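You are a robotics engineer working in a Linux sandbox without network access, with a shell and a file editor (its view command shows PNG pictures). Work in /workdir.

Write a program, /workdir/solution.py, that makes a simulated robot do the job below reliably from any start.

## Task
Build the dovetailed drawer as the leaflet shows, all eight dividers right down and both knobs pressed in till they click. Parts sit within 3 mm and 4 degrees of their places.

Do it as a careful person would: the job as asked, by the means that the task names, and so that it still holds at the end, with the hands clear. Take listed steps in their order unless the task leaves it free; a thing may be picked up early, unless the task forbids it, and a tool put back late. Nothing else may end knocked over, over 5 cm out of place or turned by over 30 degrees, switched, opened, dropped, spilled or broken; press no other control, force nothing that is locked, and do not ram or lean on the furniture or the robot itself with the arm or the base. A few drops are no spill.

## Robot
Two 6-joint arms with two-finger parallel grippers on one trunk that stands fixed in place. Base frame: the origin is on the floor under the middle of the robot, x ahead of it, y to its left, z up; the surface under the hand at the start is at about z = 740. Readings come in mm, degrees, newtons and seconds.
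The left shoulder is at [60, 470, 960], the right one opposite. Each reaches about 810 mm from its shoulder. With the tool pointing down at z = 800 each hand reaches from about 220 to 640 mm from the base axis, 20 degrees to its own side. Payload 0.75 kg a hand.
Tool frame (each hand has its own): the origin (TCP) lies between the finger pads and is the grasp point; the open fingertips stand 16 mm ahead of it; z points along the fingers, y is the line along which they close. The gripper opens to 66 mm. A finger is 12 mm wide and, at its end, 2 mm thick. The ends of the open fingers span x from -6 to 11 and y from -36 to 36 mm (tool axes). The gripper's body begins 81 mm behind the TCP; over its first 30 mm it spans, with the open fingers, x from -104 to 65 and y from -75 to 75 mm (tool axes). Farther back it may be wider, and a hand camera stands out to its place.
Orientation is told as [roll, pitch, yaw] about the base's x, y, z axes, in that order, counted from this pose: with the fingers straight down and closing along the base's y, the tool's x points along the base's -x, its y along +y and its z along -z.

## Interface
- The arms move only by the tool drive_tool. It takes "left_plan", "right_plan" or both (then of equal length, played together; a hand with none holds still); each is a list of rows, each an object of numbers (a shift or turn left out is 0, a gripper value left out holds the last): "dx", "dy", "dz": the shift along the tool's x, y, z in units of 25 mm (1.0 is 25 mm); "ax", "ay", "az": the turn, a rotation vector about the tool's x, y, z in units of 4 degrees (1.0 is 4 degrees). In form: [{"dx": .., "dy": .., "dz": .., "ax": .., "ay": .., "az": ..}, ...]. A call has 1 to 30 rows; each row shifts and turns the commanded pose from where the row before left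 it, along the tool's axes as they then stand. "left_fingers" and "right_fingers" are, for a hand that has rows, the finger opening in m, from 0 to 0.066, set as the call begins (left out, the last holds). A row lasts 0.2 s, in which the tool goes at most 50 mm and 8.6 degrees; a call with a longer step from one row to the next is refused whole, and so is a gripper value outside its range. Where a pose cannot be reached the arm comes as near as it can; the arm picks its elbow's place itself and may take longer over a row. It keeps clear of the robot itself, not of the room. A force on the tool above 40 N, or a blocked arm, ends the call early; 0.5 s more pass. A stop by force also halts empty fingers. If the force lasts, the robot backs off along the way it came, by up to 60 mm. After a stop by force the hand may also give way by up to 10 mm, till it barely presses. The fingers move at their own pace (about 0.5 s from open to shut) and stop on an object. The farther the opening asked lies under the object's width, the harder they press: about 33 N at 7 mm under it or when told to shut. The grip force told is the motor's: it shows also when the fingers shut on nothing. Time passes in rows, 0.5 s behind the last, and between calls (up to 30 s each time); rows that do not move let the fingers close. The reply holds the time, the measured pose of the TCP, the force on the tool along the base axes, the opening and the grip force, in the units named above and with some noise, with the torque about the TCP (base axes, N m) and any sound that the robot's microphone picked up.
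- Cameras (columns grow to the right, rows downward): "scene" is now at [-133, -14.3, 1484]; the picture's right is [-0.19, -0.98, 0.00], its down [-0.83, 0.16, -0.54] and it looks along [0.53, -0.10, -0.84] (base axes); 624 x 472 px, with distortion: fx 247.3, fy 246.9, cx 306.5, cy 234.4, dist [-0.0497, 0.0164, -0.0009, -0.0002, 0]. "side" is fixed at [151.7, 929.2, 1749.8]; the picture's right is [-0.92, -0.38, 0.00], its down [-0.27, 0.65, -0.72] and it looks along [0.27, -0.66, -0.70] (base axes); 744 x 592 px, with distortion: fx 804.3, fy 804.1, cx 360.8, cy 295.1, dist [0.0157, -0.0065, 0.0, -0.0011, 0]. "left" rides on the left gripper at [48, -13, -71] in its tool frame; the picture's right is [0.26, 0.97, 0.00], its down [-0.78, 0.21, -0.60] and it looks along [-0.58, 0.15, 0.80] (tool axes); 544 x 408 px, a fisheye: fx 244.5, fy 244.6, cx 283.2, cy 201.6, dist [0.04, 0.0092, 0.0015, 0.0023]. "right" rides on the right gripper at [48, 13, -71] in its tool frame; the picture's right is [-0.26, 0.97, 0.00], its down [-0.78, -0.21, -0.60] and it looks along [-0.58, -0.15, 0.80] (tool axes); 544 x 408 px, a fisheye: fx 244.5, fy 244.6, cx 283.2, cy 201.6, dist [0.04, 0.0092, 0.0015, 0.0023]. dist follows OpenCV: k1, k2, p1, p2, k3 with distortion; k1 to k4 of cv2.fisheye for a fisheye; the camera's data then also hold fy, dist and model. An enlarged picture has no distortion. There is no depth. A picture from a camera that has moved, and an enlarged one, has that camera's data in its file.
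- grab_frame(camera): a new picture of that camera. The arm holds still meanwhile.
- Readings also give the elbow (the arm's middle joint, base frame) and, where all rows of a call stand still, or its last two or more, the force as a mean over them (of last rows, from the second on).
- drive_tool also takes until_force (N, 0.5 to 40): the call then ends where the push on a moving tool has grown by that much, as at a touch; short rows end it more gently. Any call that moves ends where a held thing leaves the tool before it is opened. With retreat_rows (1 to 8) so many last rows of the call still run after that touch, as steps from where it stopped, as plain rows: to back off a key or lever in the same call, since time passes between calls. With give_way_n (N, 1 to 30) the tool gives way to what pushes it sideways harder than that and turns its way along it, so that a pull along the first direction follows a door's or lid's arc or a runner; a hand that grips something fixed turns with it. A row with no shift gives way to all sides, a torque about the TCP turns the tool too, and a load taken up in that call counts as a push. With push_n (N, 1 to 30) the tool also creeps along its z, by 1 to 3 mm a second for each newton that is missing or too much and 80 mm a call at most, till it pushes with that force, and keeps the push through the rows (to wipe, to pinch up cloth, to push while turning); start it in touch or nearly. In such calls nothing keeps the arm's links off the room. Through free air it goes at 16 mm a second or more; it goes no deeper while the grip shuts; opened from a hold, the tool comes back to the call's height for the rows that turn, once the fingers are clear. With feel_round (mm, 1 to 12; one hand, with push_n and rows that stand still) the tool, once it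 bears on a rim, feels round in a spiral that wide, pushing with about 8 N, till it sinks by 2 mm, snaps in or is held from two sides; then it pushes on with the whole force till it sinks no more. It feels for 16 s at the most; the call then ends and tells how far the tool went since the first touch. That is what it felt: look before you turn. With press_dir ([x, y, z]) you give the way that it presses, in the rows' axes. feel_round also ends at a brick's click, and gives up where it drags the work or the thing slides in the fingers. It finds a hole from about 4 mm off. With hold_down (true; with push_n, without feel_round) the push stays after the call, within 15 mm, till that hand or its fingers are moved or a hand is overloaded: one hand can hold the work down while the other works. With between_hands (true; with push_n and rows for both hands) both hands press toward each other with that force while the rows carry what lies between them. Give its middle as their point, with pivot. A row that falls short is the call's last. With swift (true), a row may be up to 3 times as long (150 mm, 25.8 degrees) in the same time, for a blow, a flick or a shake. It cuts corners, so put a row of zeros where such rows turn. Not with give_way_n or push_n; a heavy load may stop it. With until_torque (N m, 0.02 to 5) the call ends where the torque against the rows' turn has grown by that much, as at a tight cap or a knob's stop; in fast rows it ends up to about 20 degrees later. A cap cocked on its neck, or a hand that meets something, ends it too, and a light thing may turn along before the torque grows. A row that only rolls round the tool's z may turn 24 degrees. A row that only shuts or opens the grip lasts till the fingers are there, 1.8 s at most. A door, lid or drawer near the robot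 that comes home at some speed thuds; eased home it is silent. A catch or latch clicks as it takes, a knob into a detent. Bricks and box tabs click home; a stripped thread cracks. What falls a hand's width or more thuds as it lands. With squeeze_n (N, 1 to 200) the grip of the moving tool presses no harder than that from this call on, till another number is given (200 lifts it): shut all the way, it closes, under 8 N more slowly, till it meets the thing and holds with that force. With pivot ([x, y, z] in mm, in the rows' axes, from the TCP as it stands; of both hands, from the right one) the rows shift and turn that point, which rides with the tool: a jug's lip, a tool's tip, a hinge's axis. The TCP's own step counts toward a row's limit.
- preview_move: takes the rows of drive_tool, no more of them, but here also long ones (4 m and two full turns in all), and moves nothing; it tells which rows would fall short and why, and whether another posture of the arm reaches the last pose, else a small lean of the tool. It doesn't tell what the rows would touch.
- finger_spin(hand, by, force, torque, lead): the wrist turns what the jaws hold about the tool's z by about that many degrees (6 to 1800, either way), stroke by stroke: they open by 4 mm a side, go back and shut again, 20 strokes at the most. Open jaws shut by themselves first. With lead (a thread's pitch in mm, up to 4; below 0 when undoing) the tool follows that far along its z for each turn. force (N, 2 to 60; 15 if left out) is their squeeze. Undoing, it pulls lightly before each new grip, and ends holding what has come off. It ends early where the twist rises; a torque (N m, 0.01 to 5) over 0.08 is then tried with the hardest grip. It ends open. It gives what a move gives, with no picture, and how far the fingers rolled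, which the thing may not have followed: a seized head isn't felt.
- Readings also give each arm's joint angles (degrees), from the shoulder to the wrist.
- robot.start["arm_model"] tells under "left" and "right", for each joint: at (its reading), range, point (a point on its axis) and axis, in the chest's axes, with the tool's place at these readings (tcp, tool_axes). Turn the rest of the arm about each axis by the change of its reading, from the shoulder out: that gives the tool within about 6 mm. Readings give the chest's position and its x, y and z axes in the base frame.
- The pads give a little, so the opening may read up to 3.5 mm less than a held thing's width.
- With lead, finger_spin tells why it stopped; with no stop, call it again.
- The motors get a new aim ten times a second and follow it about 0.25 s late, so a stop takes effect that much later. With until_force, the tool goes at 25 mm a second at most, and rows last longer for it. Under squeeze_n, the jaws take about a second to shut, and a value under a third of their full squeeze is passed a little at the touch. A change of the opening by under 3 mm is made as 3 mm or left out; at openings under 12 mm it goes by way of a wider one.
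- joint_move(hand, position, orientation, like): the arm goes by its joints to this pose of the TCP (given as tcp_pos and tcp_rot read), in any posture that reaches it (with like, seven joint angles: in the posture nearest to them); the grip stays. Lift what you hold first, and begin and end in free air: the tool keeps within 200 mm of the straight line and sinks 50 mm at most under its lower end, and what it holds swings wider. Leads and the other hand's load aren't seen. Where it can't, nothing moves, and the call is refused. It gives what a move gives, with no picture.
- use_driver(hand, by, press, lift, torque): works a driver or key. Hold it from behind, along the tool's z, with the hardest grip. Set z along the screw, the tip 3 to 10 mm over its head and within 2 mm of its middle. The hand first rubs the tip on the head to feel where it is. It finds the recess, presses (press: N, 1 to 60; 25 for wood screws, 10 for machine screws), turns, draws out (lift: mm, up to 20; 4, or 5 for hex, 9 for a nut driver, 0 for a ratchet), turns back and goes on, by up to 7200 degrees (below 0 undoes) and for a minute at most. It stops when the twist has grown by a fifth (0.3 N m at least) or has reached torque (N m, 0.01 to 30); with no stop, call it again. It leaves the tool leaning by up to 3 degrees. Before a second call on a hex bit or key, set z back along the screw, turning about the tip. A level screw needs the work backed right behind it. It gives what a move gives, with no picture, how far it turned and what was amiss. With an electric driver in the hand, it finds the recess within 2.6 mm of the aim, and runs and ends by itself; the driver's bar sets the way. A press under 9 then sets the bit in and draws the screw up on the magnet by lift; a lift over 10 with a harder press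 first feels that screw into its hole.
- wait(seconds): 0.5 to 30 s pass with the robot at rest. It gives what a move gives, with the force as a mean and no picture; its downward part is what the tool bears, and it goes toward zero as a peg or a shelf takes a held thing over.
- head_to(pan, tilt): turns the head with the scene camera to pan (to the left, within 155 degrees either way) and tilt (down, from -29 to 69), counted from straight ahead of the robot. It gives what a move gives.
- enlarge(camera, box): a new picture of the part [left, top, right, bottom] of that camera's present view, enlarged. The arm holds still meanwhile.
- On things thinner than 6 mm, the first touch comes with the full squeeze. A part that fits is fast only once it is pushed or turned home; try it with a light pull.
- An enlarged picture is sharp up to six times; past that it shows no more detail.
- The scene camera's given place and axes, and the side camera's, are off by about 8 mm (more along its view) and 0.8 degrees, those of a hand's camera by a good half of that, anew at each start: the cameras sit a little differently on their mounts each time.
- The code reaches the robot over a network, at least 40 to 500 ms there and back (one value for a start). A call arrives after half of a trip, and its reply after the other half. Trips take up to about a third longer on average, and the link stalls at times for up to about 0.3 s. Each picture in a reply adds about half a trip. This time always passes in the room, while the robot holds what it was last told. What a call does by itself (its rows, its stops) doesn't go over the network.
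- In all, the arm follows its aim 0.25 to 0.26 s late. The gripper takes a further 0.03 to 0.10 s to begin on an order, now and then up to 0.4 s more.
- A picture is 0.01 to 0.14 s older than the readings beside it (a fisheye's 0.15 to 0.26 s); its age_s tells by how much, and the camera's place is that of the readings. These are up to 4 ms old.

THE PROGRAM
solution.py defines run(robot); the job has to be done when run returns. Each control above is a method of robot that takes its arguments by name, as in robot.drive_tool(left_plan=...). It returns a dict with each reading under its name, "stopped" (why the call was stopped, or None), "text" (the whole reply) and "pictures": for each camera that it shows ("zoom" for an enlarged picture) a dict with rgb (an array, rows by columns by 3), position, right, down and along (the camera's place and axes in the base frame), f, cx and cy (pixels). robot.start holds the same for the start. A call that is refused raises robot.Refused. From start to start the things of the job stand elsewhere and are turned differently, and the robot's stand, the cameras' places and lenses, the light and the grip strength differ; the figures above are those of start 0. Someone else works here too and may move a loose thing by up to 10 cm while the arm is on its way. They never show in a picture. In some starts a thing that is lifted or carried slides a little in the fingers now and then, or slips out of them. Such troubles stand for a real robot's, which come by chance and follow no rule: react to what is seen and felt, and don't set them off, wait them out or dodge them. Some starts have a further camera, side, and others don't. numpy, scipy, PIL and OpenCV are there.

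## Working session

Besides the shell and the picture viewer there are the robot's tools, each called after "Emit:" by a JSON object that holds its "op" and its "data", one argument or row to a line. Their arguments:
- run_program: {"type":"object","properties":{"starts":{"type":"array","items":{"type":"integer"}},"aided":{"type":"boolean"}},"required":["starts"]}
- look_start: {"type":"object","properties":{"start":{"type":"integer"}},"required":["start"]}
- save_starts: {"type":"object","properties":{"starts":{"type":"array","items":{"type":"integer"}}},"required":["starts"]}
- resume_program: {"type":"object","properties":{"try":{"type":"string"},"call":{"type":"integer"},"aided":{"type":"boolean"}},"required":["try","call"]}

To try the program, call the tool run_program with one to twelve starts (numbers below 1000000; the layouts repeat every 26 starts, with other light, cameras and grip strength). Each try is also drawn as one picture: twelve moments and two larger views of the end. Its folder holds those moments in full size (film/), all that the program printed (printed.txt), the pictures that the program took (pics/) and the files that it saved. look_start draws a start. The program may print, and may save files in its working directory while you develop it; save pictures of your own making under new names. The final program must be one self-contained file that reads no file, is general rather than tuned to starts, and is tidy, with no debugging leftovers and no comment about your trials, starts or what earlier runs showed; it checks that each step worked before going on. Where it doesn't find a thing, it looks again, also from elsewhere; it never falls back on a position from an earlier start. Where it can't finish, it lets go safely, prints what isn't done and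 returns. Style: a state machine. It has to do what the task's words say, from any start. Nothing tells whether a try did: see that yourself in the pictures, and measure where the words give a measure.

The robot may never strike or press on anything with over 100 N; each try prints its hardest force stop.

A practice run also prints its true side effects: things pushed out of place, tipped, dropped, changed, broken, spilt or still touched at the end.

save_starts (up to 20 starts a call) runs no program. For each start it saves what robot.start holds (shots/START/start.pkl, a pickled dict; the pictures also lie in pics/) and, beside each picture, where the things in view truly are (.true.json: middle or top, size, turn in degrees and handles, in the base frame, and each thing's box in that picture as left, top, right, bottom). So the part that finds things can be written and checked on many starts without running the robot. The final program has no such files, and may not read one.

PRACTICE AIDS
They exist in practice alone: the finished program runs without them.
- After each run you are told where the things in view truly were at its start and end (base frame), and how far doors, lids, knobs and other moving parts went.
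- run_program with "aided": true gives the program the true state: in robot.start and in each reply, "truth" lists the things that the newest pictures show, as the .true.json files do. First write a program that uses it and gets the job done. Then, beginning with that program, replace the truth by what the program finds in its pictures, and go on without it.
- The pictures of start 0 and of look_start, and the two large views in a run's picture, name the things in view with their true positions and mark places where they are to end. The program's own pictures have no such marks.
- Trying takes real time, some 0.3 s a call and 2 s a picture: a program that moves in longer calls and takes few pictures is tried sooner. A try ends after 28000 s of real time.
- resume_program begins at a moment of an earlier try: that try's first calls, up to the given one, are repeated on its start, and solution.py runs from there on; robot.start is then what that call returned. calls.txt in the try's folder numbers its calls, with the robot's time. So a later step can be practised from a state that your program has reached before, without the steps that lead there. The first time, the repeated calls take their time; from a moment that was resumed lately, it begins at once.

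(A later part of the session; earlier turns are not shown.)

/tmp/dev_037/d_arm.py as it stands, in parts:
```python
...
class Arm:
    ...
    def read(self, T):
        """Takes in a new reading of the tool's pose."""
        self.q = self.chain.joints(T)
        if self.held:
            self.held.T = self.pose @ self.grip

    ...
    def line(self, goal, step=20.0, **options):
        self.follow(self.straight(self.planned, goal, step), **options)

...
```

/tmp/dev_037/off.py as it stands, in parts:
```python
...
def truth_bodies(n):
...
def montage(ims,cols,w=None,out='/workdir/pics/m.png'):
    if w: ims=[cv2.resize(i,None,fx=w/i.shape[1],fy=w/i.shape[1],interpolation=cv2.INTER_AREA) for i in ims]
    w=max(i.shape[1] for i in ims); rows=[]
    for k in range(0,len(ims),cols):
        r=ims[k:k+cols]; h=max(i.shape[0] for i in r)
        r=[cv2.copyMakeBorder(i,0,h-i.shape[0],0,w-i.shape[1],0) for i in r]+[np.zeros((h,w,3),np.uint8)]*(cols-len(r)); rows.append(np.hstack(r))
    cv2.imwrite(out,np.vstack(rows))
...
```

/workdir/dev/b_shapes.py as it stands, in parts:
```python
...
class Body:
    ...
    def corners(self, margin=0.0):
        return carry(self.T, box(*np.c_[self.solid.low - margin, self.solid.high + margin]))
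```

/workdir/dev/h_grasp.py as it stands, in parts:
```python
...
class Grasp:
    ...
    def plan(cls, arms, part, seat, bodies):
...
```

```bash
cd /workdir; sed -n 1,290p dev/i_build.py
```

```text
# ---------------------------------------------------------------- the job

class Job:
    """A seat in the drawer, given in the bottom's frame, and the part that is to go there."""

    def __init__(self, name, kind, place):
        self.name, self.kind, self.place = name, kind, place
        self.part = self.grasp = self.origin = None
        self.flip = np.eye(4)
        self.troubles = self.mends = 0


def leaflet():
    """The seats in the leaflet's order. The face goes to the robot's right."""
    quarter, front = np.pi / 2, SHOULDER + THICKNESS["face"]
    return ([Job("the far side", "side", flat(SIDE_AT, 0, 0, quarter)),
             Job("the near side", "side", flat(-SIDE_AT, 0, 0, -quarter)),
             Job("the back", "back", flat(0, SHOULDER + THICKNESS["back"] / 2, 0, np.pi)),
             Job("the face", "face", flat(0, -SHOULDER - THICKNESS["face"] / 2, 0))]
            + [Job(f"knob {k + 1}", "knob", flat(x, -front, HOLE_HEIGHT, quarter)) for k, x in enumerate((HOLE_AT, -HOLE_AT))]
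            + [Job(f"long divider {k + 1}", "long", flat(0, y, FLOOR)) for k, y in enumerate(LONG_AT)]
            + [Job(f"short divider {k + 1}", "short", flat(x, 0, FLOOR, quarter)) for k, x in enumerate(SHORT_AT[::-1])])


class Builder:
    """The state machine: each state does a step, checks it, and returns the next state."""

    MOST_TROUBLES, MOST_MENDS, MOST_DRAGS = 10, 4, 12

    def __init__(self, robot):
        self.rig = Rig(robot)
        self.bench = Bench(self.rig)
        self.jobs, self.done, self.doubtful, self.arm, self.drags = leaflet(), [], [], None, 0
        self.calibrated = self.inspected = False

    def step(self, state):
        try:
            return state()
        except Trouble as trouble:
            print(f"{self.job.name}: {trouble}")
            self.job.troubles += 1
            if state == self.give_up:
                return None
            return self.recover if self.job.troubles <= self.MOST_TROUBLES else self.give_up

    # ---- helpers

    @property
    def job(self):
        return self.jobs[0] if self.jobs else self.done[-1]

    @property
    def seat(self):
        return self.bench.seat(self.job.kind, self.job.place) @ self.job.flip

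    @property
    def lead(self):
        return leading_end(self.arm, self.seat)

    def use(self, arm):
        """Sends the other arm out of the way."""
        if self.arm not in (None, arm):
            self.arm.travel(self.arm.rest)
        self.arm = arm
        return arm

    def tool_for(self, shift=(0, 0, 0), pitch=0.0):
        """The tool's pose at which the held part lies at its seat, shifted and pitched in the seat's axes."""
        return self.seat @ pose(shift, turn(EY * pitch)) @ inverse(self.arm.grip)

    def offset(self):
        """Where the part lies from its seat, in the seat's axes."""
        T = inverse(self.seat) @ self.job.part.T
        return np.r_[T[:3, 3], turn_of(T)]

    def end_heights(self):
        """How high the part's two ends stand over its seat."""
        half = min(self.job.part.solid.high[0], SIDE_AT)
        return carry(inverse(self.seat) @ self.job.part.T, [(-half, 0, 0), (half, 0, 0)])[:, 2]

    def on_tails(self):
        """Whether the part is a board that has taken both tails; lifting it then would lift the drawer."""
        return (self.job.kind in ("back", "face") and np.linalg.norm(self.offset()[:2]) < 8
                and self.end_heights().max() < WALL - 4)

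    def move(self, shift, step=2.0, learning=0.0):
        """Moves the held part to a place near its seat; gives where it has got to."""
        self.arm.line(self.tool_for(shift), step, learning=learning)
        return self.offset()

    def home_in(self, via, shift, tolerance=0.5):
        self.arm.home_in(self.tool_for(via), self.tool_for(shift), tolerance)

    def look(self):
        """Looks at the held part and the drawer; gives where the part lies from its seat."""
        self.bench.look(self.arm, [self.job.part] + self.bench.built)
        return self.offset()

    def lower(self, heights, across=0.0):
        """Slides the held part down in stages, and wiggles it where it does not follow."""
        for height in heights:
            wiggle = ((0, 0), (0, 1.5), (0, -1.5), (2, 0), (-2, 0), (0, 0))
            if all(self.move((x, across + y, height), 4)[2] > max(height, 0) + 5 for x, y in wiggle):
                raise Trouble("it sticks on the way down")

    def approach(self, body, holds, opening):
        """Takes an empty hand over the easiest of these tool poses, which are in the body's axes; gives it."""
        points = edge_points([other for other in self.bench.bodies if other is not body])

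        def cost(arm, hold):
            room = clearance(body.T @ hold, [opening], points)[0]
            return (arm.strain(lifted(body.T @ hold, 60)) + 16 * (1 + hold[2, 2]) + (max(0, 3 - room) / 2) ** 2
                    + 3 * (arm is not self.arm))

        arm, hold = min(((arm, hold) for arm in self.rig.arms for hold in holds), key=lambda option: cost(*option))
        self.use(arm).travel(arm.overhead(body.T @ hold), opening)
        arm.jump(arm.planned)
        self.bench.look(arm, self.bench.built, need=[body])
        return hold

    # ---- making ready

    def begin(self):
        for arm in self.rig.arms:
            arm.jump(arm.rest)
        return self.survey

    def survey(self):
        for arm in self.rig.arms:
            if apart(arm.pose, arm.rest)[0] > 40:
                arm.travel(arm.rest)
        self.bench.survey()
        if self.arm and self.arm.held:
            return self.bring
        return self.choose if len(self.bench.built) > 1 else self.slide_bottom if self.calibrated else self.calibrate

    def calibrate(self):
        """Each hand looks over the parts from two places; then all that the head has seen is tied to the arms."""
        for arm in self.rig.arms:
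            x, y, _ = self.bench.bottom.T[:3, 3]
            for back, aside, height, yaw in ((150, 170, 190, -10), (110, 110, 130, -35)):
                place = flat(max(x - back, 310), y + arm.side * aside, TABLE + height, arm.side * yaw * DEG)
                self.use(arm).travel(place @ pose(axes=DOWN), 66)
                self.bench.look(arm)
        self.bench.anchor()
        self.calibrated = True
        return self.slide_bottom

    def slide_bottom(self):
        bottom, drag = self.bench.bottom, Sliding(self.bench).plan()
        if drag is None or self.drags >= self.MOST_DRAGS:
            bottom.T = flat(*bottom.T[:3, 3], wrap(yaw_of(bottom.T), np.pi))
            return self.choose
        self.drags += 1
        start, end, expected = drag
        reach = {arm: max(np.linalg.norm((p - arm.chain.shoulder)[:2]) for p in (start, end)) for arm in self.rig.arms}
        arm = self.use(min(reach, key=lambda arm: reach[arm] - 25 * (arm is self.arm)))
        outward = np.arctan2(*((start + end) / 2 - arm.chain.shoulder)[1::-1])
        axes = turn(EZ * outward) @ turn(-EY * np.arcsin(max(0, reach[arm] - 555) / 216)) @ DOWN
        touch = pose(start, axes) @ pose(-EZ * TIP)
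        arm.travel(arm.overhead(touch), opening=0)
        self.bench.look(arm, [bottom])
        arm.line(lifted(touch, 12))
        arm.line(lifted(touch, 3), 5, learning=0)
        arm.send([arm.aim] * 4, push_n=12)
        shares = np.linspace(0, 1, int(np.linalg.norm(end - start) / 8) + 3)[1:]
        arm.send([pose((end - start) * share) @ arm.aim for share in np.r_[shares, 1]], push_n=12)
        arm.back_off(EZ * 100)
        bottom.T = expected
        self.bench.locate([bottom], 60)
        return self.slide_bottom

    # ---- fetching a part

    def choose(self):
        if not self.jobs:
            return self.inspect
        job, bench = self.job, self.bench
        if job.part in bench.built:
            return self.revisit
        return self.plan_grasp([part for part in bench.bodies if part.kind == job.kind and part not in bench.built])

    def plan_grasp(self, parts):
        """Takes the part that is easiest to bring; of two, it also minds which is left for the next seat."""
        def plan(part, job):
            return Grasp.plan(self.rig.arms, part, self.bench.seat(job.kind, job.place), self.bench.bodies)

        grasps = [plan(part, self.job) for part in parts]
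        costs = np.array([grasp.cost for grasp in grasps])
        if len(parts) == 2:
            costs += [plan(part, self.jobs[1]).cost for part in parts[::-1]]
        self.job.grasp, self.job.part = grasps[costs.argmin()], parts[costs.argmin()]
        if self.job.grasp.cost >= Grasp.HOPELESS:
            raise Trouble("no hand can take it")
        return self.reach

    def reach(self):
        part, grasp = self.job.part, self.job.grasp
        arm = self.use(grasp.arm)
        arm.travel(arm.overhead(part.T @ grasp.hold), grasp.opening)
        arm.jump(arm.planned)
        group = self.bench.group_of(part)
        unsettled = self.job.troubles and group[0].kind in STANDS
        self.bench.look(arm, group, {part: leeway(np.array([7, 1, 0.5]), np.array([3, 0, 0.5]))} if unsettled else {}, [part])
        return self.take

    def take(self):
        arm, job, part, grasp = self.arm, self.job, self.job.part, self.job.grasp
        above = part.corners()[:, 2].max() + 6 - arm.lowest(part.T @ grasp.hold)
        arm.line(lifted(part.T @ grasp.hold, above), 10)
        doubt = leeway(np.array([1.5, 0.5, 0]), np.array([0, 0, 0.3]))
        self.bench.look(arm, doubts={part: doubt}, need=self.bench.group_of(part))
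        arm.home_in(lifted(part.T @ grasp.hold, 7), lifted(part.T @ grasp.hold, job.troubles % 3), 1.4, 3)
        arm.set_fingers(0)
        if not arm.grips(part):
            raise Trouble("the fingers have missed it")
        if part not in self.bench.built:
            job.origin = self.bench.group_of(part), part.T
        self.bench.take_out(part)
        arm.held, arm.grip, job.flip = part, inverse(grasp.hold), grasp.flip
        if self.on_tails():
            return self.lower_board
        self.lift_out()
        self.bench.look(arm)
        return self.bring

    def lift_out(self):
        """Lifts the held part; a side or a knob at its seat is first drawn back."""
        arm, outward = self.arm, dict(side=-EY, knob=-EX).get(self.job.kind)
        if outward is not None and np.linalg.norm(self.offset()[:3]) < 14:
            arm.line(pose(self.seat[:3, :3] @ outward * 16) @ arm.pose, 3, learning=0)
        arm.line(arm.overhead(arm.pose), 10, learning=0)

    def bring(self):
        arm, kind = self.arm, self.job.kind
        shift = dict(side=-20 * EY, knob=-30 * EX, back=-10 * EY, face=-10 * EY).get(kind, np.zeros(3))
        arm.travel(arm.overhead(self.tool_for(shift)))
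        self.look()
        return dict(side=self.stand_side, back=self.start_board, face=self.start_board, knob=self.start_knob,
                    long=self.start_divider, short=self.start_divider)[kind]

    # ---- fitting it

    def stand_side(self):
        """Standing by itself, the side has its groove at just the tongue's height."""
        self.move((0, -16, 9), 10, 0.3)
        self.look()
        self.home_in((0, -13, 8), (0, -9, 3), 0.7)
        aim = 0
        for _ in range(4):
            along, _, height = self.move((aim, -8, -2), 1.5)[:3]
            if height > 4:
                raise Trouble("it does not come down on the table")
            if abs(along) < 0.35:
                break
            aim -= 0.7 * along
        return self.release

    def start_board(self):
        along = (0, 1.5, -1.5)[self.job.troubles % 3]
        self.move((along, -5, WALL + 10), 6, 0.3)
        self.look()
        self.home_in((along, -3.5, WALL + 10), (along, -0.6, WALL + 2.5))
        self.move((along, -0.2, WALL - 10), 1.5)
        self.look()
        return self.lower_board if self.on_tails() else self.catch_second_tail

    def catch_second_tail(self):
        """Where the sides stand a little too far apart, the board draws the one that it has caught to the other."""
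        for along in (2, 4, -2):
            first, second = self.end_heights()
            if min(first, second) > WALL - 3:
                break
            toward = np.sign(second - first)
            for shift in (self.offset()[0], toward * along):
                self.arm.line(self.tool_for((shift, -0.2, WALL - 1), -toward * 7 / SIDE_AT), 1.0, learning=0)
            self.move((toward * along, -0.2, WALL - 10), 1.5)
            self.look()
            if self.on_tails():
                return self.lower_board
        raise Trouble("it stands on the tails")

    def lower_board(self):
        """On the way the board draws the sides out a little, as it would else catch on the bottom's edge."""
        self.lower([height for height in (36, 26) if height < self.offset()[2]] + [17], -0.5)
        corners = carry(inverse(self.seat) @ self.bench.bottom.T, box((-115, 115), (-SHOULDER, SHOULDER), [0]))
        gap = corners[:, 1].min() - self.job.part.solid.high[1]
        across = self.move((0, min(0, gap) - 3.5 - self.job.troubles % 3, 17), 1)[1] + 1.2
```

```bash
cd /workdir; sed -n 290,540p dev/i_build.py
```

```text
        across = self.move((0, min(0, gap) - 3.5 - self.job.troubles % 3, 17), 1)[1] + 1.2
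        self.move((0, across, 17), 1)
        self.lower((6, -2), across)
        self.move((0, 3, -1), 1)
        self.look()
        if self.end_heights().max() > 3:
            raise Trouble("it is not down")
        return self.release

    def divider_ends(self):
        """How far a divider's leading and trailing ends are from their places: along, aside, and over the rim."""
        ends = np.outer((1, -1), EX) * self.lead * self.job.part.solid.high[0]
        T = inverse(self.seat) @ self.job.part.T
        heights = carry(T, ends)[:, 2] - RIM
        return np.c_[(carry(T, ends - np.outer(heights, EZ)) - ends)[:, :2] * (self.lead, 1), heights]

    def tilted(self, along, heights, sways=(0, 0)):
        """The tool's pose that puts a divider's ends there; the wrist alone sways, as the big joints would stick."""
        end = self.lead * self.job.part.solid.high[0]
        T = pose((end + along * self.lead, 0, RIM)) @ pose(axes=turn(EY * np.diff(heights) / (2 * end)))
        T = T @ pose((-end, 0, heights[0])) @ inverse(self.arm.grip)
        wrist, yaw = T[:3, 3] - self.arm.chain.palm * T[:3, 2], (sways[0] - sways[1]) / (2 * end)
        return self.seat @ about(wrist, ((sways[0] - yaw * (end - wrist[0])) / (wrist[2] - RIM), 0, yaw)) @ T

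    def start_divider(self):
        """The leading end comes down inside the drawer, and is wiped along the wall till it snaps into its groove."""
        arm, heights, aside = self.arm, np.array([-7, 12]), -2.5
        arm.line(self.tilted(-14, heights + 14), 6)
        self.look()
        arm.home_in(self.tilted(-14, heights + 4, [aside] * 2), self.tilted(-5.5, heights, [aside] * 2), 1.2)
        arm.line(self.tilted(0, heights, [aside] * 2), 1.0, learning=0)
        for goal in (3, -4.5, 4.5):
            for _ in range(2):
                if (goal - self.divider_ends()[0, 1]) * np.sign(goal) > 0.8:
                    aside = np.clip(aside + goal - self.divider_ends()[0, 1], -9, 9)
                    arm.line(self.tilted(0.6, heights, [aside] * 2), 1.0, learning=0)
            arm.line(self.tilted(0.6, heights, [self.divider_ends()[0, 1] - np.sign(goal)] * 2), 1.0, learning=0)
            self.look()
            along, aside, height = self.divider_ends()[0]
            if height > -2:
                break
            if along > -1.5:
                return self.level_divider
        raise Trouble("its end does not find the groove")

    def level_divider(self):
        """The trailing end sways while it comes down on the rim, and so finds its groove too."""
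        for sway in (2.5, 3.5):
            along = 0.5
            for k, height in enumerate((6, 3, 0, -3, -6, -9)):
                self.arm.line(self.tilted(along, (min(-7, height), height), (0, sway * (-1) ** k)), 1.0, learning=0)
                along -= np.clip(self.divider_ends()[0, 0], -1.5, 0)
            self.look()
            _, asides, heights = self.divider_ends().T
            if heights.max() < -3.5 and abs(asides[1]) < 2:
                return self.lower_divider
        raise Trouble("one end stands on the rim")

    def lower_divider(self):
        self.lower((20, 8, -3))
        self.look()
        if self.end_heights().max() > 8:
            raise Trouble("it is not down")
        return self.release

    def start_knob(self):
        self.move((-22, 0, 5), 10, 0.3)
        for _ in range(2):
            self.look()
            self.home_in((-21, 0, 2), (-13, 0, 0))
        self.move((0, 0, 0), 1.5)
        offset = self.look()
        if offset[0] < -5 or np.hypot(*offset[1:3]) > 2:
            raise Trouble("the peg has missed the hole")
        return self.release

    def release(self):
        arm, job = self.arm, self.job
        arm.set_fingers(job.grasp.release)
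        arm.held, job.part.place, job.mends = None, job.place @ job.flip, 0
        self.bench.built.append(job.part)
        arm.line(arm.overhead(arm.pose), 10)
        return self.check

    # ---- checking it, and pushing it home

    def revisit(self):
        """Takes a hand back over a part that is in the drawer."""
        if apart(self.arm.pose, self.seat)[0] > 170:
            self.approach(self.job.part, leanings((0, 0, WALL)), self.arm.opening)
        return self.check

    def check(self):
        job, part, bench = self.job, self.job.part, self.bench
        if job.kind == "side":
            part.T, doubt = flat(*part.T[:2, 3], TABLE, yaw_of(part.T)), leeway(np.array([1.5, 3, 0]), np.array([0, 0, 1]))
        elif job.kind == "knob":
            doubt = leeway(np.array([5, 0.5, 0.5]), 1)
        else:
            doubt = leeway(np.array([1, 1, 3 + 0.6 * abs(self.offset()[2])]), np.array([0, 1.5, 0.4]))
        bench.look(self.arm, bench.built, {part: doubt}, [part])
        mend = self.mend_for()
        if mend and mend != self.retake and job.mends < self.MOST_MENDS:
            job.mends += 1
            return mend
        if mend and not self.inspected:
            return self.retake
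        if mend:
            self.doubtful.append(job)
        bench.confirm(part)
        self.done.append(self.jobs.pop(0))
        return self.choose

    def mend_for(self):
        """The state that brings a part home from where it lies; None if it is home."""
        kind, (along, across, height, _, _, yaw) = self.job.kind, self.offset()
        if kind == "side":
            if abs(along) > 5:
                return self.retake
            if abs(yaw) > 0.5 * DEG and across > -3.5:
                return self.slide_side
            return self.push_wall if across < -1.5 - 0.3 * self.job.mends else None
        if kind == "knob":
            return self.retake if along < -9 or np.hypot(across, height) > 3 else self.pinch_knob if along < -0.7 else None
        highest = self.end_heights().max()
        if highest > 2 + 0.5 * self.job.mends:
            return self.press_down if highest < self.job.part.solid.high[2] - 4 else self.retake
        return self.push_wall if kind == "face" and self.job.mends == 0 and self.bench.slack() > 2.3 else None

    def push_wall(self):
        """One fingertip pushes low on the outside, while the other stays clear of what is inside.

        The trunk leaves no room to push on the near side, so the bottom is pushed into it from the far side."""
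        part, bench, (along, across) = self.job.part, self.bench, self.offset()[:2]
        wall, height, roll = (bench.built[1], 8, 9) if part.kind == "side" else (part, 28, 32)
        outside = wall.solid.low[1]
        hold = self.approach(wall, leanings((0, outside - 7, height), roll, 33), 66)
        arm, start = self.arm, wall.T @ hold
        arm.line(lifted(start, 12), 10, learning=0.7)
        arm.line(start, 4)
        arm.line(pose(wall.T[:3, 1] * (13 - across)) @ start, 1.5, learning=0)
        pushed = (arm.pose[:3, 3] - start[:3, 3]) @ wall.T[:3, 1] - 7
        arm.line(pose(-wall.T[:3, 1] * 12) @ arm.planned, 3, learning=0)
        arm.line(arm.overhead(arm.planned), 10)
        put(bench.built, pose(wall.T[:3, 1] * max(0, pushed + across * (wall is part))) @ bench.bottom.T)
        part.T = self.seat @ pose(EX * along)
        return self.check

    def slide_side(self):
        """A corner of the tongue stands on the root of a tail: the side is drawn along till the corner drops in."""
        side, way = self.job.part, -np.sign(self.offset()[5])
        opening = THICKNESS["side"] + 16
        hold = self.approach(side, [hold for hold, _ in Grasp.holds("side")], opening)
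        arm = self.arm
        arm.line(lifted(side.T @ hold, 12), 10, learning=0.7)
        arm.line(side.T @ hold, 4)
        arm.set_fingers(0)
        gripped, distance = arm.pose, max(0, -way * self.offset()[0]) + 1.2
        for extra in (0, 1, 2):
            arm.line(side.T @ pose(((distance + extra) * way, 0, -1)) @ hold, 0.8, learning=0)
            if (arm.pose - gripped)[:3, 3] @ side.T[:3, 0] * way > distance - 0.8:
                break
        arm.set_fingers(opening)
        arm.line(arm.overhead(arm.planned), 10)
        side.T = side.T @ pose(-EX * self.offset()[0])
        return self.push_wall

    def pinch_knob(self):
        """One finger goes inside the face and one behind the knob, so that the drawer isn't pushed along."""
        knob = self.job.part
        middle = (THICKNESS["face"] - self.offset()[0] + knob.solid.low[0]) / 2 + 1
        knob.T = self.seat @ pose(EX * self.offset()[0])
        hold = self.approach(knob, [flat(middle, 0, 0, np.pi / 2) @ T for T in leanings((0, 0, -6))], 66)
        self.arm.line(knob.T @ hold, 6)
        self.arm.set_fingers(0, 6)
        self.arm.set_fingers(66)
        self.arm.line(self.arm.overhead(self.arm.planned), 10)
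        knob.T = self.seat
        return self.check

    def press_down(self):
        """The shut fingers press on the higher end, or near the middle."""
        part, (first, second) = self.job.part, self.end_heights()
        along = 19.5 if abs(first - second) < 3 else np.sign(second - first) * (58 if part.kind == "short" else 98)
        top = (along, 0, part.solid.high[2])
        hold = self.approach(part, [flat(*top, np.pi / 2) @ T for T in leanings((0, 0, 0))] + leanings(top), 0)
        self.arm.line(lifted(part.T @ hold, 10), 10, learning=0.7)
        self.arm.line(lifted(part.T @ hold, 2), 3, learning=0)
        self.arm.send([self.arm.aim] * 15, push_n=15)
        self.arm.back_off(EZ * 90)
        part.T = between(part.T, self.seat, 0.7)
        return self.check

    def retake(self):
        print(f"{self.job.name}: it is not at its seat")
        self.job.troubles += 1
        return self.plan_grasp([self.job.part]) if self.job.troubles <= self.MOST_TROUBLES else self.give_up

    # ---- ending, and getting out of trouble

    def inspect(self):
        """Checks the boards, knobs and dividers once more, now that all are in; the face comes last."""
        if self.inspected:
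            return self.finish
        self.inspected, self.jobs, self.done = True, self.done[:3:-1] + self.done[2:4], self.done[:2]
        for job in self.jobs:
            job.mends = 0
        return self.choose

    def finish(self):
        self.use(None)
        print("Not sure to be home: " + ", ".join(job.name for job in self.doubtful) if self.doubtful else "The drawer is built.")
        return None

    def recover(self):
        """Takes the hand, with what it holds, out of the work the way it came; then tries again."""
        arm = self.arm
        if arm is None:
            return self.survey
        if arm.held and not arm.grips(arm.held):
            group, arm.held.T = self.job.origin
            if not group:
                self.bench.groups.append(group)
            group.append(arm.held)
            arm.held = None
        if arm.held and self.on_tails():
            return self.lower_board if self.job.troubles % 3 else self.release
        if arm.held:
            self.lift_out()
        else:
            if arm.opening > 3 and arm.squeeze > 5:
                arm.set_fingers(arm.opening + 12)
            arm.line(arm.overhead(arm.pose), 6, learning=0)
        arm.jump(arm.planned)
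        return self.bring if arm.held and self.job.troubles % 3 else self.survey

    def give_up(self):
        print("Not done: " + ", ".join(job.name for job in self.jobs))
        return None


def run(robot):
    builder = Builder(robot)
    state = builder.begin
    while state:
        state = builder.step(state)
```

```bash
cd /workdir
cp -r dev /tmp/dev_042; cat /tmp/plan.py; cat dev/off.py; cat dev/mk.sh dev/rs.sh dev/pr.sh dev/sum.sh; cat /tmp/p.py
```

```text
exec(open('/workdir/dev/off.py').read())
class Fake:
    def __init__(s,n): s.start=start(n)
def world(n):
    rig=Rig(Fake(n)); b=Bench(rig); tb=truth_bodies(n)
    for g in b.groups:
        t=next(x for x in tb if x.kind==g[0].kind); tb.remove(t); put(g,t.T)
    return rig,b
def slide(b):
    k=0
    while k<12:
        s=Sliding(b); d=s.plan()
        if d is None: break
        b.bottom.T=d[2]; k+=1
    b.bottom.T=flat(*b.bottom.T[:3,3],wrap(yaw_of(b.bottom.T),np.pi)); return k,s.cost
if __name__=='__main__':
  for n in range(int(sys.argv[1]),26,2):
    rig,b=world(n); k,c=slide(b); out='%2d drags %d cost %4.1f site %3.0f %4.0f %3.0f |'%(n,k,c,*b.bottom.T[:2,3],yaw_of(b.bottom.T)/DEG)
    J=leaflet()
    def cost(p,j):
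        g=Grasp.plan(rig.arms,p,b.seat(j.kind,j.place),b.bodies); return g.cost if g else 99
    for i,j in enumerate(J):
        parts=[p for p in b.bodies if p.kind==j.kind and p not in b.built]
        if i in(0,4):
            M=[[cost(p,jj) for p in parts] for jj in J[i:i+2]]
            p=parts[int(M[0][1]+M[1][0]<M[0][0]+M[1][1])]; out+=' [%2.0f %2.0f/%2.0f %2.0f]'%(M[0][0],M[1][1],M[0][1],M[1][0])
        else:
            cs=[cost(p,j) for p in parts]; p=parts[np.argmin(cs)]
            if i not in(1,5): out+=' %2.0f'%min(cs)
        p.T=b.seat(j.kind,j.place); b.take_out(p); p.place=j.place; b.built.append(p)
        if i<2: put(b.built,pose(-EX*6)@b.bottom.T)
    print(out,flush=True)
import pickle,json,glob,time,sys,os
for _f in sorted(glob.glob('/workdir/dev/[a-y]_*.py')): exec(compile(open(_f).read(),_f,'exec'))
np.set_printoptions(precision=2,suppress=True,linewidth=200,floatmode='fixed',sign=' ')
def load(path):
    p=pickle.load(open(path+'.pkl','rb')) if os.path.exists(path+'.pkl') else json.load(open(path+'.json'))
    p['rgb']=cv2.imread(path+'.png')[:,:,::-1].copy(); return p
def start(n): return pickle.load(open(f'/workdir/shots/{n%26}/start.pkl','rb'))
def truth_things(n):
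    th={}
    for f in glob.glob(f'/workdir/shots/{n%26}/pics/*.true.json'):
        for t in json.load(open(f))['things']: th[(t['name'],tuple(t['centre']))]=t
    return list(th.values())
def truth_bodies(n):
    out=[];L=[];S=[];K=[]
    for t in truth_things(n):
        x,y,_=t['centre'];a=t['yaw']*DEG;nm=t['name']
        if 'bottom' in nm: out.append(Body('bottom',flat(x,y,740,a)))
        elif 'side' in nm: out.append(Body('side',flat(x,y,740,a-np.pi/2)))
        elif 'back' in nm: out.append(Body('back',flat(x,y,740,a)))
        elif 'face' in nm: out.append(Body('face',flat(x,y,740,a)))
        elif 'long' in nm: L.append((x,y,a))
        elif 'short' in nm: S.append((x,y,a))
        elif 'knob' in nm: K.append((x,y,a))
    for G,h,k,n_ in((L,'long_holder','long',3),(S,'short_holder','short',5)):
        G=np.array(G); c=G.mean(0); d=G[np.argmax(G[:,1])]-G[np.argmin(G[:,1])]; a=np.arctan2(-d[0],d[1])
        H=flat(c[0],c[1],740,a); out.append(Body(h,H))
        out+=[Body(k,H@pose((0,(i-(n_-1)/2)*35,8))) for i in range(n_)]
    c=np.mean(K,0); H=flat(c[0],c[1],740,c[2]+np.pi/2); out.append(Body('tray',H))
    out+=[Body('knob',H@pose((7.8,s*30,20))) for s in(-1,1)]
    return out
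def draw(view,fit=None,bodies=None,scale=1,crop=None):
    im=np.clip(view.rgb,0,255).astype(np.uint8)[:,:,::-1].copy()
    if scale!=1: im=cv2.resize(im,None,fx=scale,fy=scale,interpolation=cv2.INTER_CUBIC)
    if fit is not None: es=[e for e in fit.edges if e.view is view]
    else:
        es=[e for e in(Edges(view,b,bodies,4) for b in bodies) if len(e)]
        for e in es: e.search(4)
    for e in es:
        uv=(view.pixels(e.points())+.5)*scale-.5
        for (u,v),s in zip(uv,e.support()):
            cv2.circle(im,(int(u*16),int(v*16)),14,(0,255,0) if s>.5 else (255,255,0) if s>.2 else (0,0,255),-1,cv2.LINE_AA,4)
    return im
def montage(ims,cols,w=None,out='/workdir/pics/m.png'):
    if w: ims=[cv2.resize(i,None,fx=w/i.shape[1],fy=w/i.shape[1],interpolation=cv2.INTER_AREA) for i in ims]
    w=max(i.shape[1] for i in ims); rows=[]
    for k in range(0,len(ims),cols):
        r=ims[k:k+cols]; h=max(i.shape[0] for i in r)
        r=[cv2.copyMakeBorder(i,0,h-i.shape[0],0,w-i.shape[1],0) for i in r]+[np.zeros((h,w,3),np.uint8)]*(cols-len(r)); rows.append(np.hstack(r))
    cv2.imwrite(out,np.vstack(rows))
def plot(series,size=(460,330),title=''):
    im=np.full((size[1],size[0],3),255,np.uint8); P=np.vstack([np.c_[x,y] for x,y,*_ in series]); lo,hi=P.min(0),P.max(0); hi=hi+1e-9
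    f=lambda x,y:np.c_[40+(np.array(x)-lo[0])/(hi[0]-lo[0])*(size[0]-50),size[1]-25-(np.array(y)-lo[1])/(hi[1]-lo[1])*(size[1]-45)].astype(np.int32)
    for (x,y,*o),c in zip(series,[(200,0,0),(0,0,220),(0,150,0),(0,140,200),(150,0,150),(90,90,90)]*5):
        p=f(x,y)
        if not o: cv2.polylines(im,[p],False,c,1,cv2.LINE_AA)
        for q in p: cv2.circle(im,tuple(map(int,q)),2,c,-1)
    for t,at in((title,(60,14)),('%.2f'%lo[0],(35,size[1]-6)),('%.2f'%hi[0],(size[0]-50,size[1]-6)),('%.2f'%lo[1],(0,size[1]-25)),('%.2f'%hi[1],(0,25))): cv2.putText(im,t,at,0,.42,(0,0,0),1)
    return im
_draw=draw
exec(open('/workdir/dev/z_dev.py').read().split('CUR={}')[0]); draw=_draw
np.set_printoptions(precision=2,suppress=True,linewidth=200,floatmode='fixed',sign=' ')
def pic_files(d):
    calls=[int(l.split()[0]) for l in open(d+'/calls.txt') if 'grab_frame' in l or 'enlarge' in l]
    fs=sorted(glob.glob(d+'/pics/*.png'),key=lambda f:int(os.path.basename(f).split('_')[0]))
    return dict(zip(calls[::-1],fs[::-1]))
class Replay:
    """serves the pictures of a run from call n+1 on"""
    def __init__(s,d,n): s.d,s.n=d,n
    def pic(s):
        s.n+=1; f=pic_files(s.d)[s.n]; p=load(f[:-4]); p['position']=p.get('position'); return {'pictures':{f[:-4].split('_')[-1]:p}}
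    def grab_frame(s,camera): return s.pic()
    def enlarge(s,camera,box): return s.pic()
def look_at(d,n):
    r=Replay(d,n); bench,arm,a,k=undump(open(f'{d}/lk_{n:04d}.pkl','rb'),r); return bench,arm,a,k
def checkpoint(f):
    return undump(open(f,'rb'),Replay(os.path.dirname(f),int(os.path.basename(f).split('_')[1])))
#!/bin/bash
# mk.sh [extra files] : builds solution.py
cd /workdir/dev; cat [a-y]_*.py "$@" > ../solution.py; python -m py_compile ../solution.py && wc -l ../solution.py
#!/bin/bash
# rs.sh checkpoint.pkl [extra python file] : builds a solution.py that resumes from the checkpoint
cd /workdir; python - "$1" > /tmp/resume.py <<'P'
import sys,base64,zlib,os
f=sys.argv[1]; n=int(os.path.basename(f).split('_')[1])
print("import base64,zlib\nRESUME=(zlib.decompress(base64.b64decode(%r)),%d)"%(base64.b64encode(zlib.compress(open(f,'rb').read())),n))
P
dev/mk.sh z_dev.py /tmp/resume.py $2
#!/bin/bash
# pr.sh [from to] : print the newest run's log
d=$(ls -d /workdir/runs/* | tail -1); echo $d; sed -n "${1:-1},${2:-200}p" $d/log.txt | cut -c1-200
#!/bin/bash
# sum.sh NNN : troubles, mends and notes of a run
for d in /workdir/runs/$1_start*; do echo "== $(basename $d) $(tail -1 $d/log.txt | cut -c1-80) slides=$(grep -c '\] slide_side' $d/log.txt) second=$(grep -c '\] catch_second' $d/log.txt)"; grep -n "^the \|^knob\|^long\|^short\|Error\|Not done\|Not sure\|FAILED\|-> press\|-> retake\|NOTE.*\(thud\|slip\)" $d/log.txt | grep -v "snap" | cut -c1-${2:-130} | head -${3:-10}; done
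import sys
def sub(f,a,b):
    p='/workdir/dev/'+f; s=open(p).read()
    assert s.count(a)==1,(f,s.count(a),a[:60]); open(p,'w').write(s.replace(a,b))
```

View /workdir/runs/042_start25/film.png

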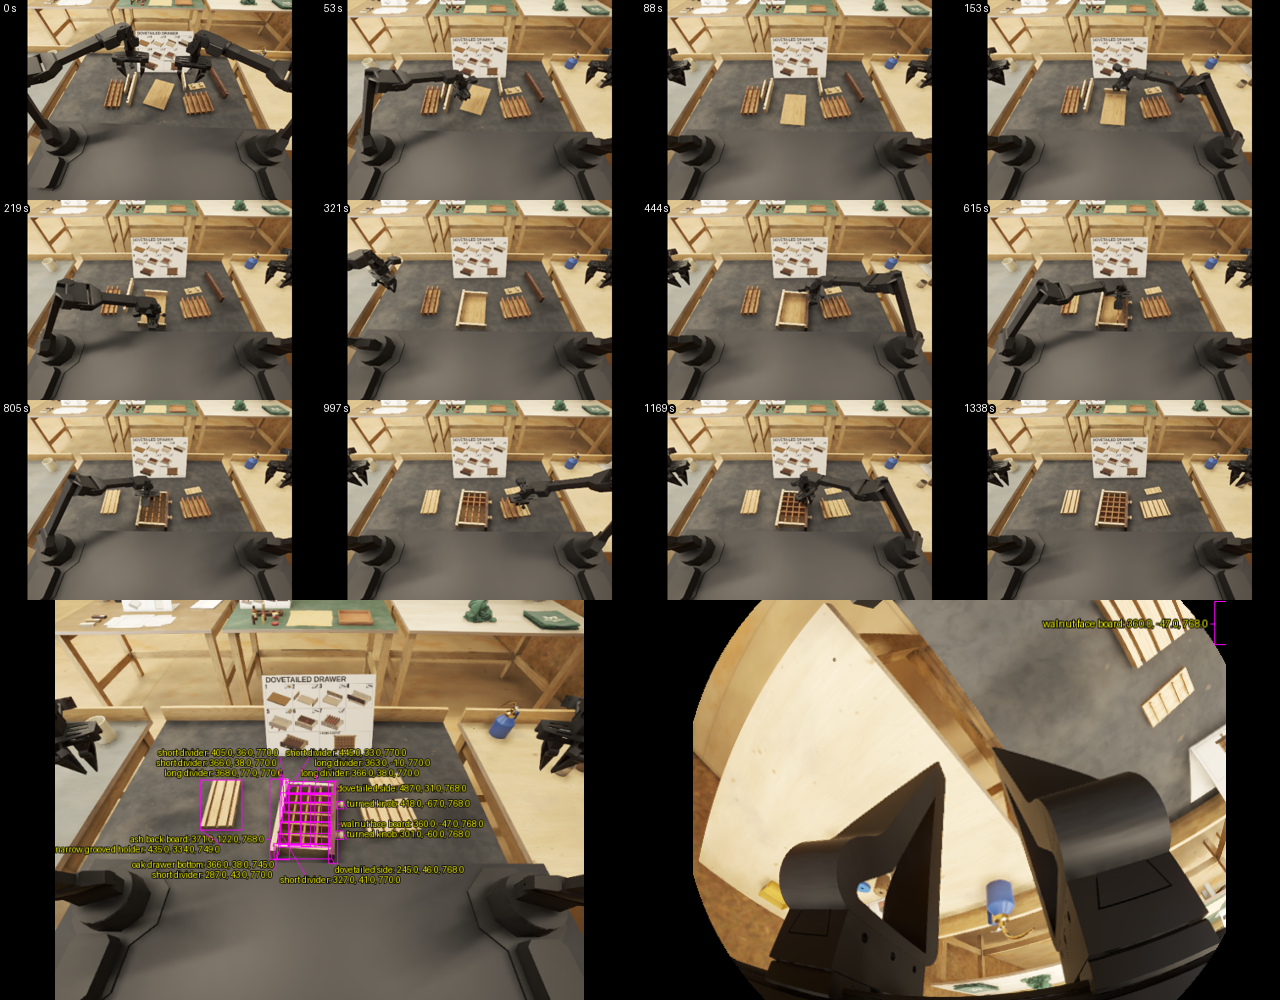

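```bash
cd /workdir; (OMP_NUM_THREADS=1 python /tmp/plan.py 0 > /tmp/p0.txt &  OMP_NUM_THREADS=1 python /tmp/plan.py 1 > /tmp/p1.txt; wait); sort -n /tmp/p0.txt /tmp/p1.txt
```

```text
 0 drags 2 cost  0.0 site 383  -17  -0 | [ 4  1/ 2  3]  0  0 [ 3  3/ 3  3] 12  4  3 10  8  3  2  2
 1 drags 2 cost  0.7 site 381   10   4 | [ 2  0/ 4  0]  0  0 [ 0  0/ 0  0]  6  3  2 14 10  5  3  2
 2 drags 1 cost  0.1 site 383  -24  -2 | [ 4  0/ 2  0]  0  0 [ 6  8/ 8  6] 12  5  3 10  4  3  2  2
 3 drags 4 cost  0.0 site 383  -15   1 | [ 3  0/ 3  2]  0  0 [ 0  0/ 0  0] 12  4  2 10  8  3  2  2
 4 drags 1 cost  0.0 site 383  -14  -0 | [ 3  0/ 3  0]  0  1 [ 0  0/ 0  0] 12  4  2 10  8  3  2  2
 5 drags 4 cost  0.0 site 383  -14  -1 | [ 4  1/ 2  0]  0  0 [ 0  0/ 0  0] 12  4  2 10  8  3  2  2
 6 drags 2 cost  0.9 site 381   14   4 | [ 2  1/ 4  0]  1  1 [24  5/ 6 11]  5  3  2 16 10  8  3  2
 7 drags 1 cost  0.6 site 382   12   3 | [ 2 18/ 4  0]  0  0 [ 0  0/ 0  0]  5  3  2 14 10  8  3  2
 8 drags 2 cost  0.1 site 383   -7  -2 | [ 4  0/ 2  1]  0  0 [ 0  0/ 0  0] 11  4  2 10  8  4  3  2
 9 drags 1 cost  0.9 site 383   15   4 | [ 2 14/ 5  9]  0  0 [ 2  2/ 2  2]  5  3  2 19 10  8  3  2
10 drags 1 cost  0.3 site 380  -19   3 | [ 3  1/ 3  2]  0  0 [ 2  7/ 7  2] 13  4  2 10  5  3  2  2
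11 drags 1 cost  0.6 site 383   17  -1 | [ 2  1/ 4  0]  0  0 [ 1  3/ 3  1]  4  3  2 14 10  8  4  3
12 drags 1 cost  0.2 site 384  -32  -2 | [ 5  0/ 2  0]  0  0 [ 3  5/ 6  3] 13  6  3  9  4  3  2  2
13 drags 1 cost  2.6 site 378  -37  -9 | [12  0/ 1  0]  1  0 [ 1  1/ 1  1] 12  6  3  5  3  2  2  3
14 drags 2 cost  0.1 site 382   -0   1 | [ 3  1/ 3  0]  0  1 [ 3  4/ 4  3] 11  3  2 12  9  4  3  2
15 drags 1 cost  1.8 site 381   29   5 | [ 1  2/ 7  0]  0  0 [ 3  3/ 3  3]  4  2  2 23 12  9  4  3
16 drags 1 cost  0.4 site 383  -34  -3 | [ 6  0/ 2  1]  1  0 [ 2  3/ 3  2] 13  7  9  8  4  2  2  2
17 drags 3 cost  0.1 site 383  -26  -2 | [ 5  0/ 2  1]  0  0 [ 1  1/ 1  1] 12  5  3 10  4  3  2  2
18 drags 2 cost  0.0 site 383  -16   1 | [ 3  1/ 3  2]  0  0 [ 1  4/ 4  1] 12  4  3 10  8  3  2  2
19 drags 1 cost  5.2 site 379   73   7 | [ 1 80/35  0]  2  0 [ 1  0/ 1  0]  2  2  2 64 29 13 10  8
20 drags 2 cost  0.0 site 383  -15   1 | [ 3  1/ 3  1]  0  0 [ 3  3/ 3  3] 12  4  2 10  8  3  2  2
21 drags 2 cost  0.8 site 383   23   1 | [ 2  8/ 4  0]  0  0 [ 4  8/ 9  4]  4  2  2 19 11  9  4  3
22 drags 1 cost  0.3 site 383    1   2 | [ 3  0/ 3  0]  0  0 [ 1  2/ 2  1] 11  3  2 13  9  4  3  2
23 drags 1 cost  0.0 site 384  -16   0 | [ 4  0/ 2  4]  0  0 [ 1  0/ 0  1] 12  4  2 10  8  3  2  2
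24 drags 2 cost  3.2 site 384   65   1 | [ 1  1/ 8  0]  0  3 [ 7 80/80  7]  2  2  2 43 19 12 10  9
25 drags 1 cost  1.4 site 378   21  -4 | [ 5  3/ 3  0]  0  0 [ 0  0/ 0  0]  4  2  2 13 10  8  4  3
```

```bash
cd /workdir; cat > /tmp/lay.py <<'E'
exec(open('/tmp/plan.py').read().split("if __name__")[0])
ims=[]
for n in range(26):
    im=np.full((190,330,3),255,np.uint8)
    for t in truth_bodies(n):
        c=t.corners()[:,:2]; p=np.c_[165-c[:,1]*.3,245-c[:,0]*.3].astype(np.int32)
        col=dict(bottom=(0,180,220),side=(0,0,255),back=(0,200,0),face=(120,0,120),knob=(255,0,0)).get(t.kind,(130,130,130))
        cv2.polylines(im,[cv2.convexHull(p)],True,col,1)
    cv2.line(im,(165,180),(165,190),(0,0,0)); cv2.line(im,(0,188),(330,188),(0,0,0))
    cv2.putText(im,str(n),(3,15),0,.5,(0,0,0),1); ims.append(im)
montage(ims,4)
E
python /tmp/lay.py
```

```text
(no output)
```

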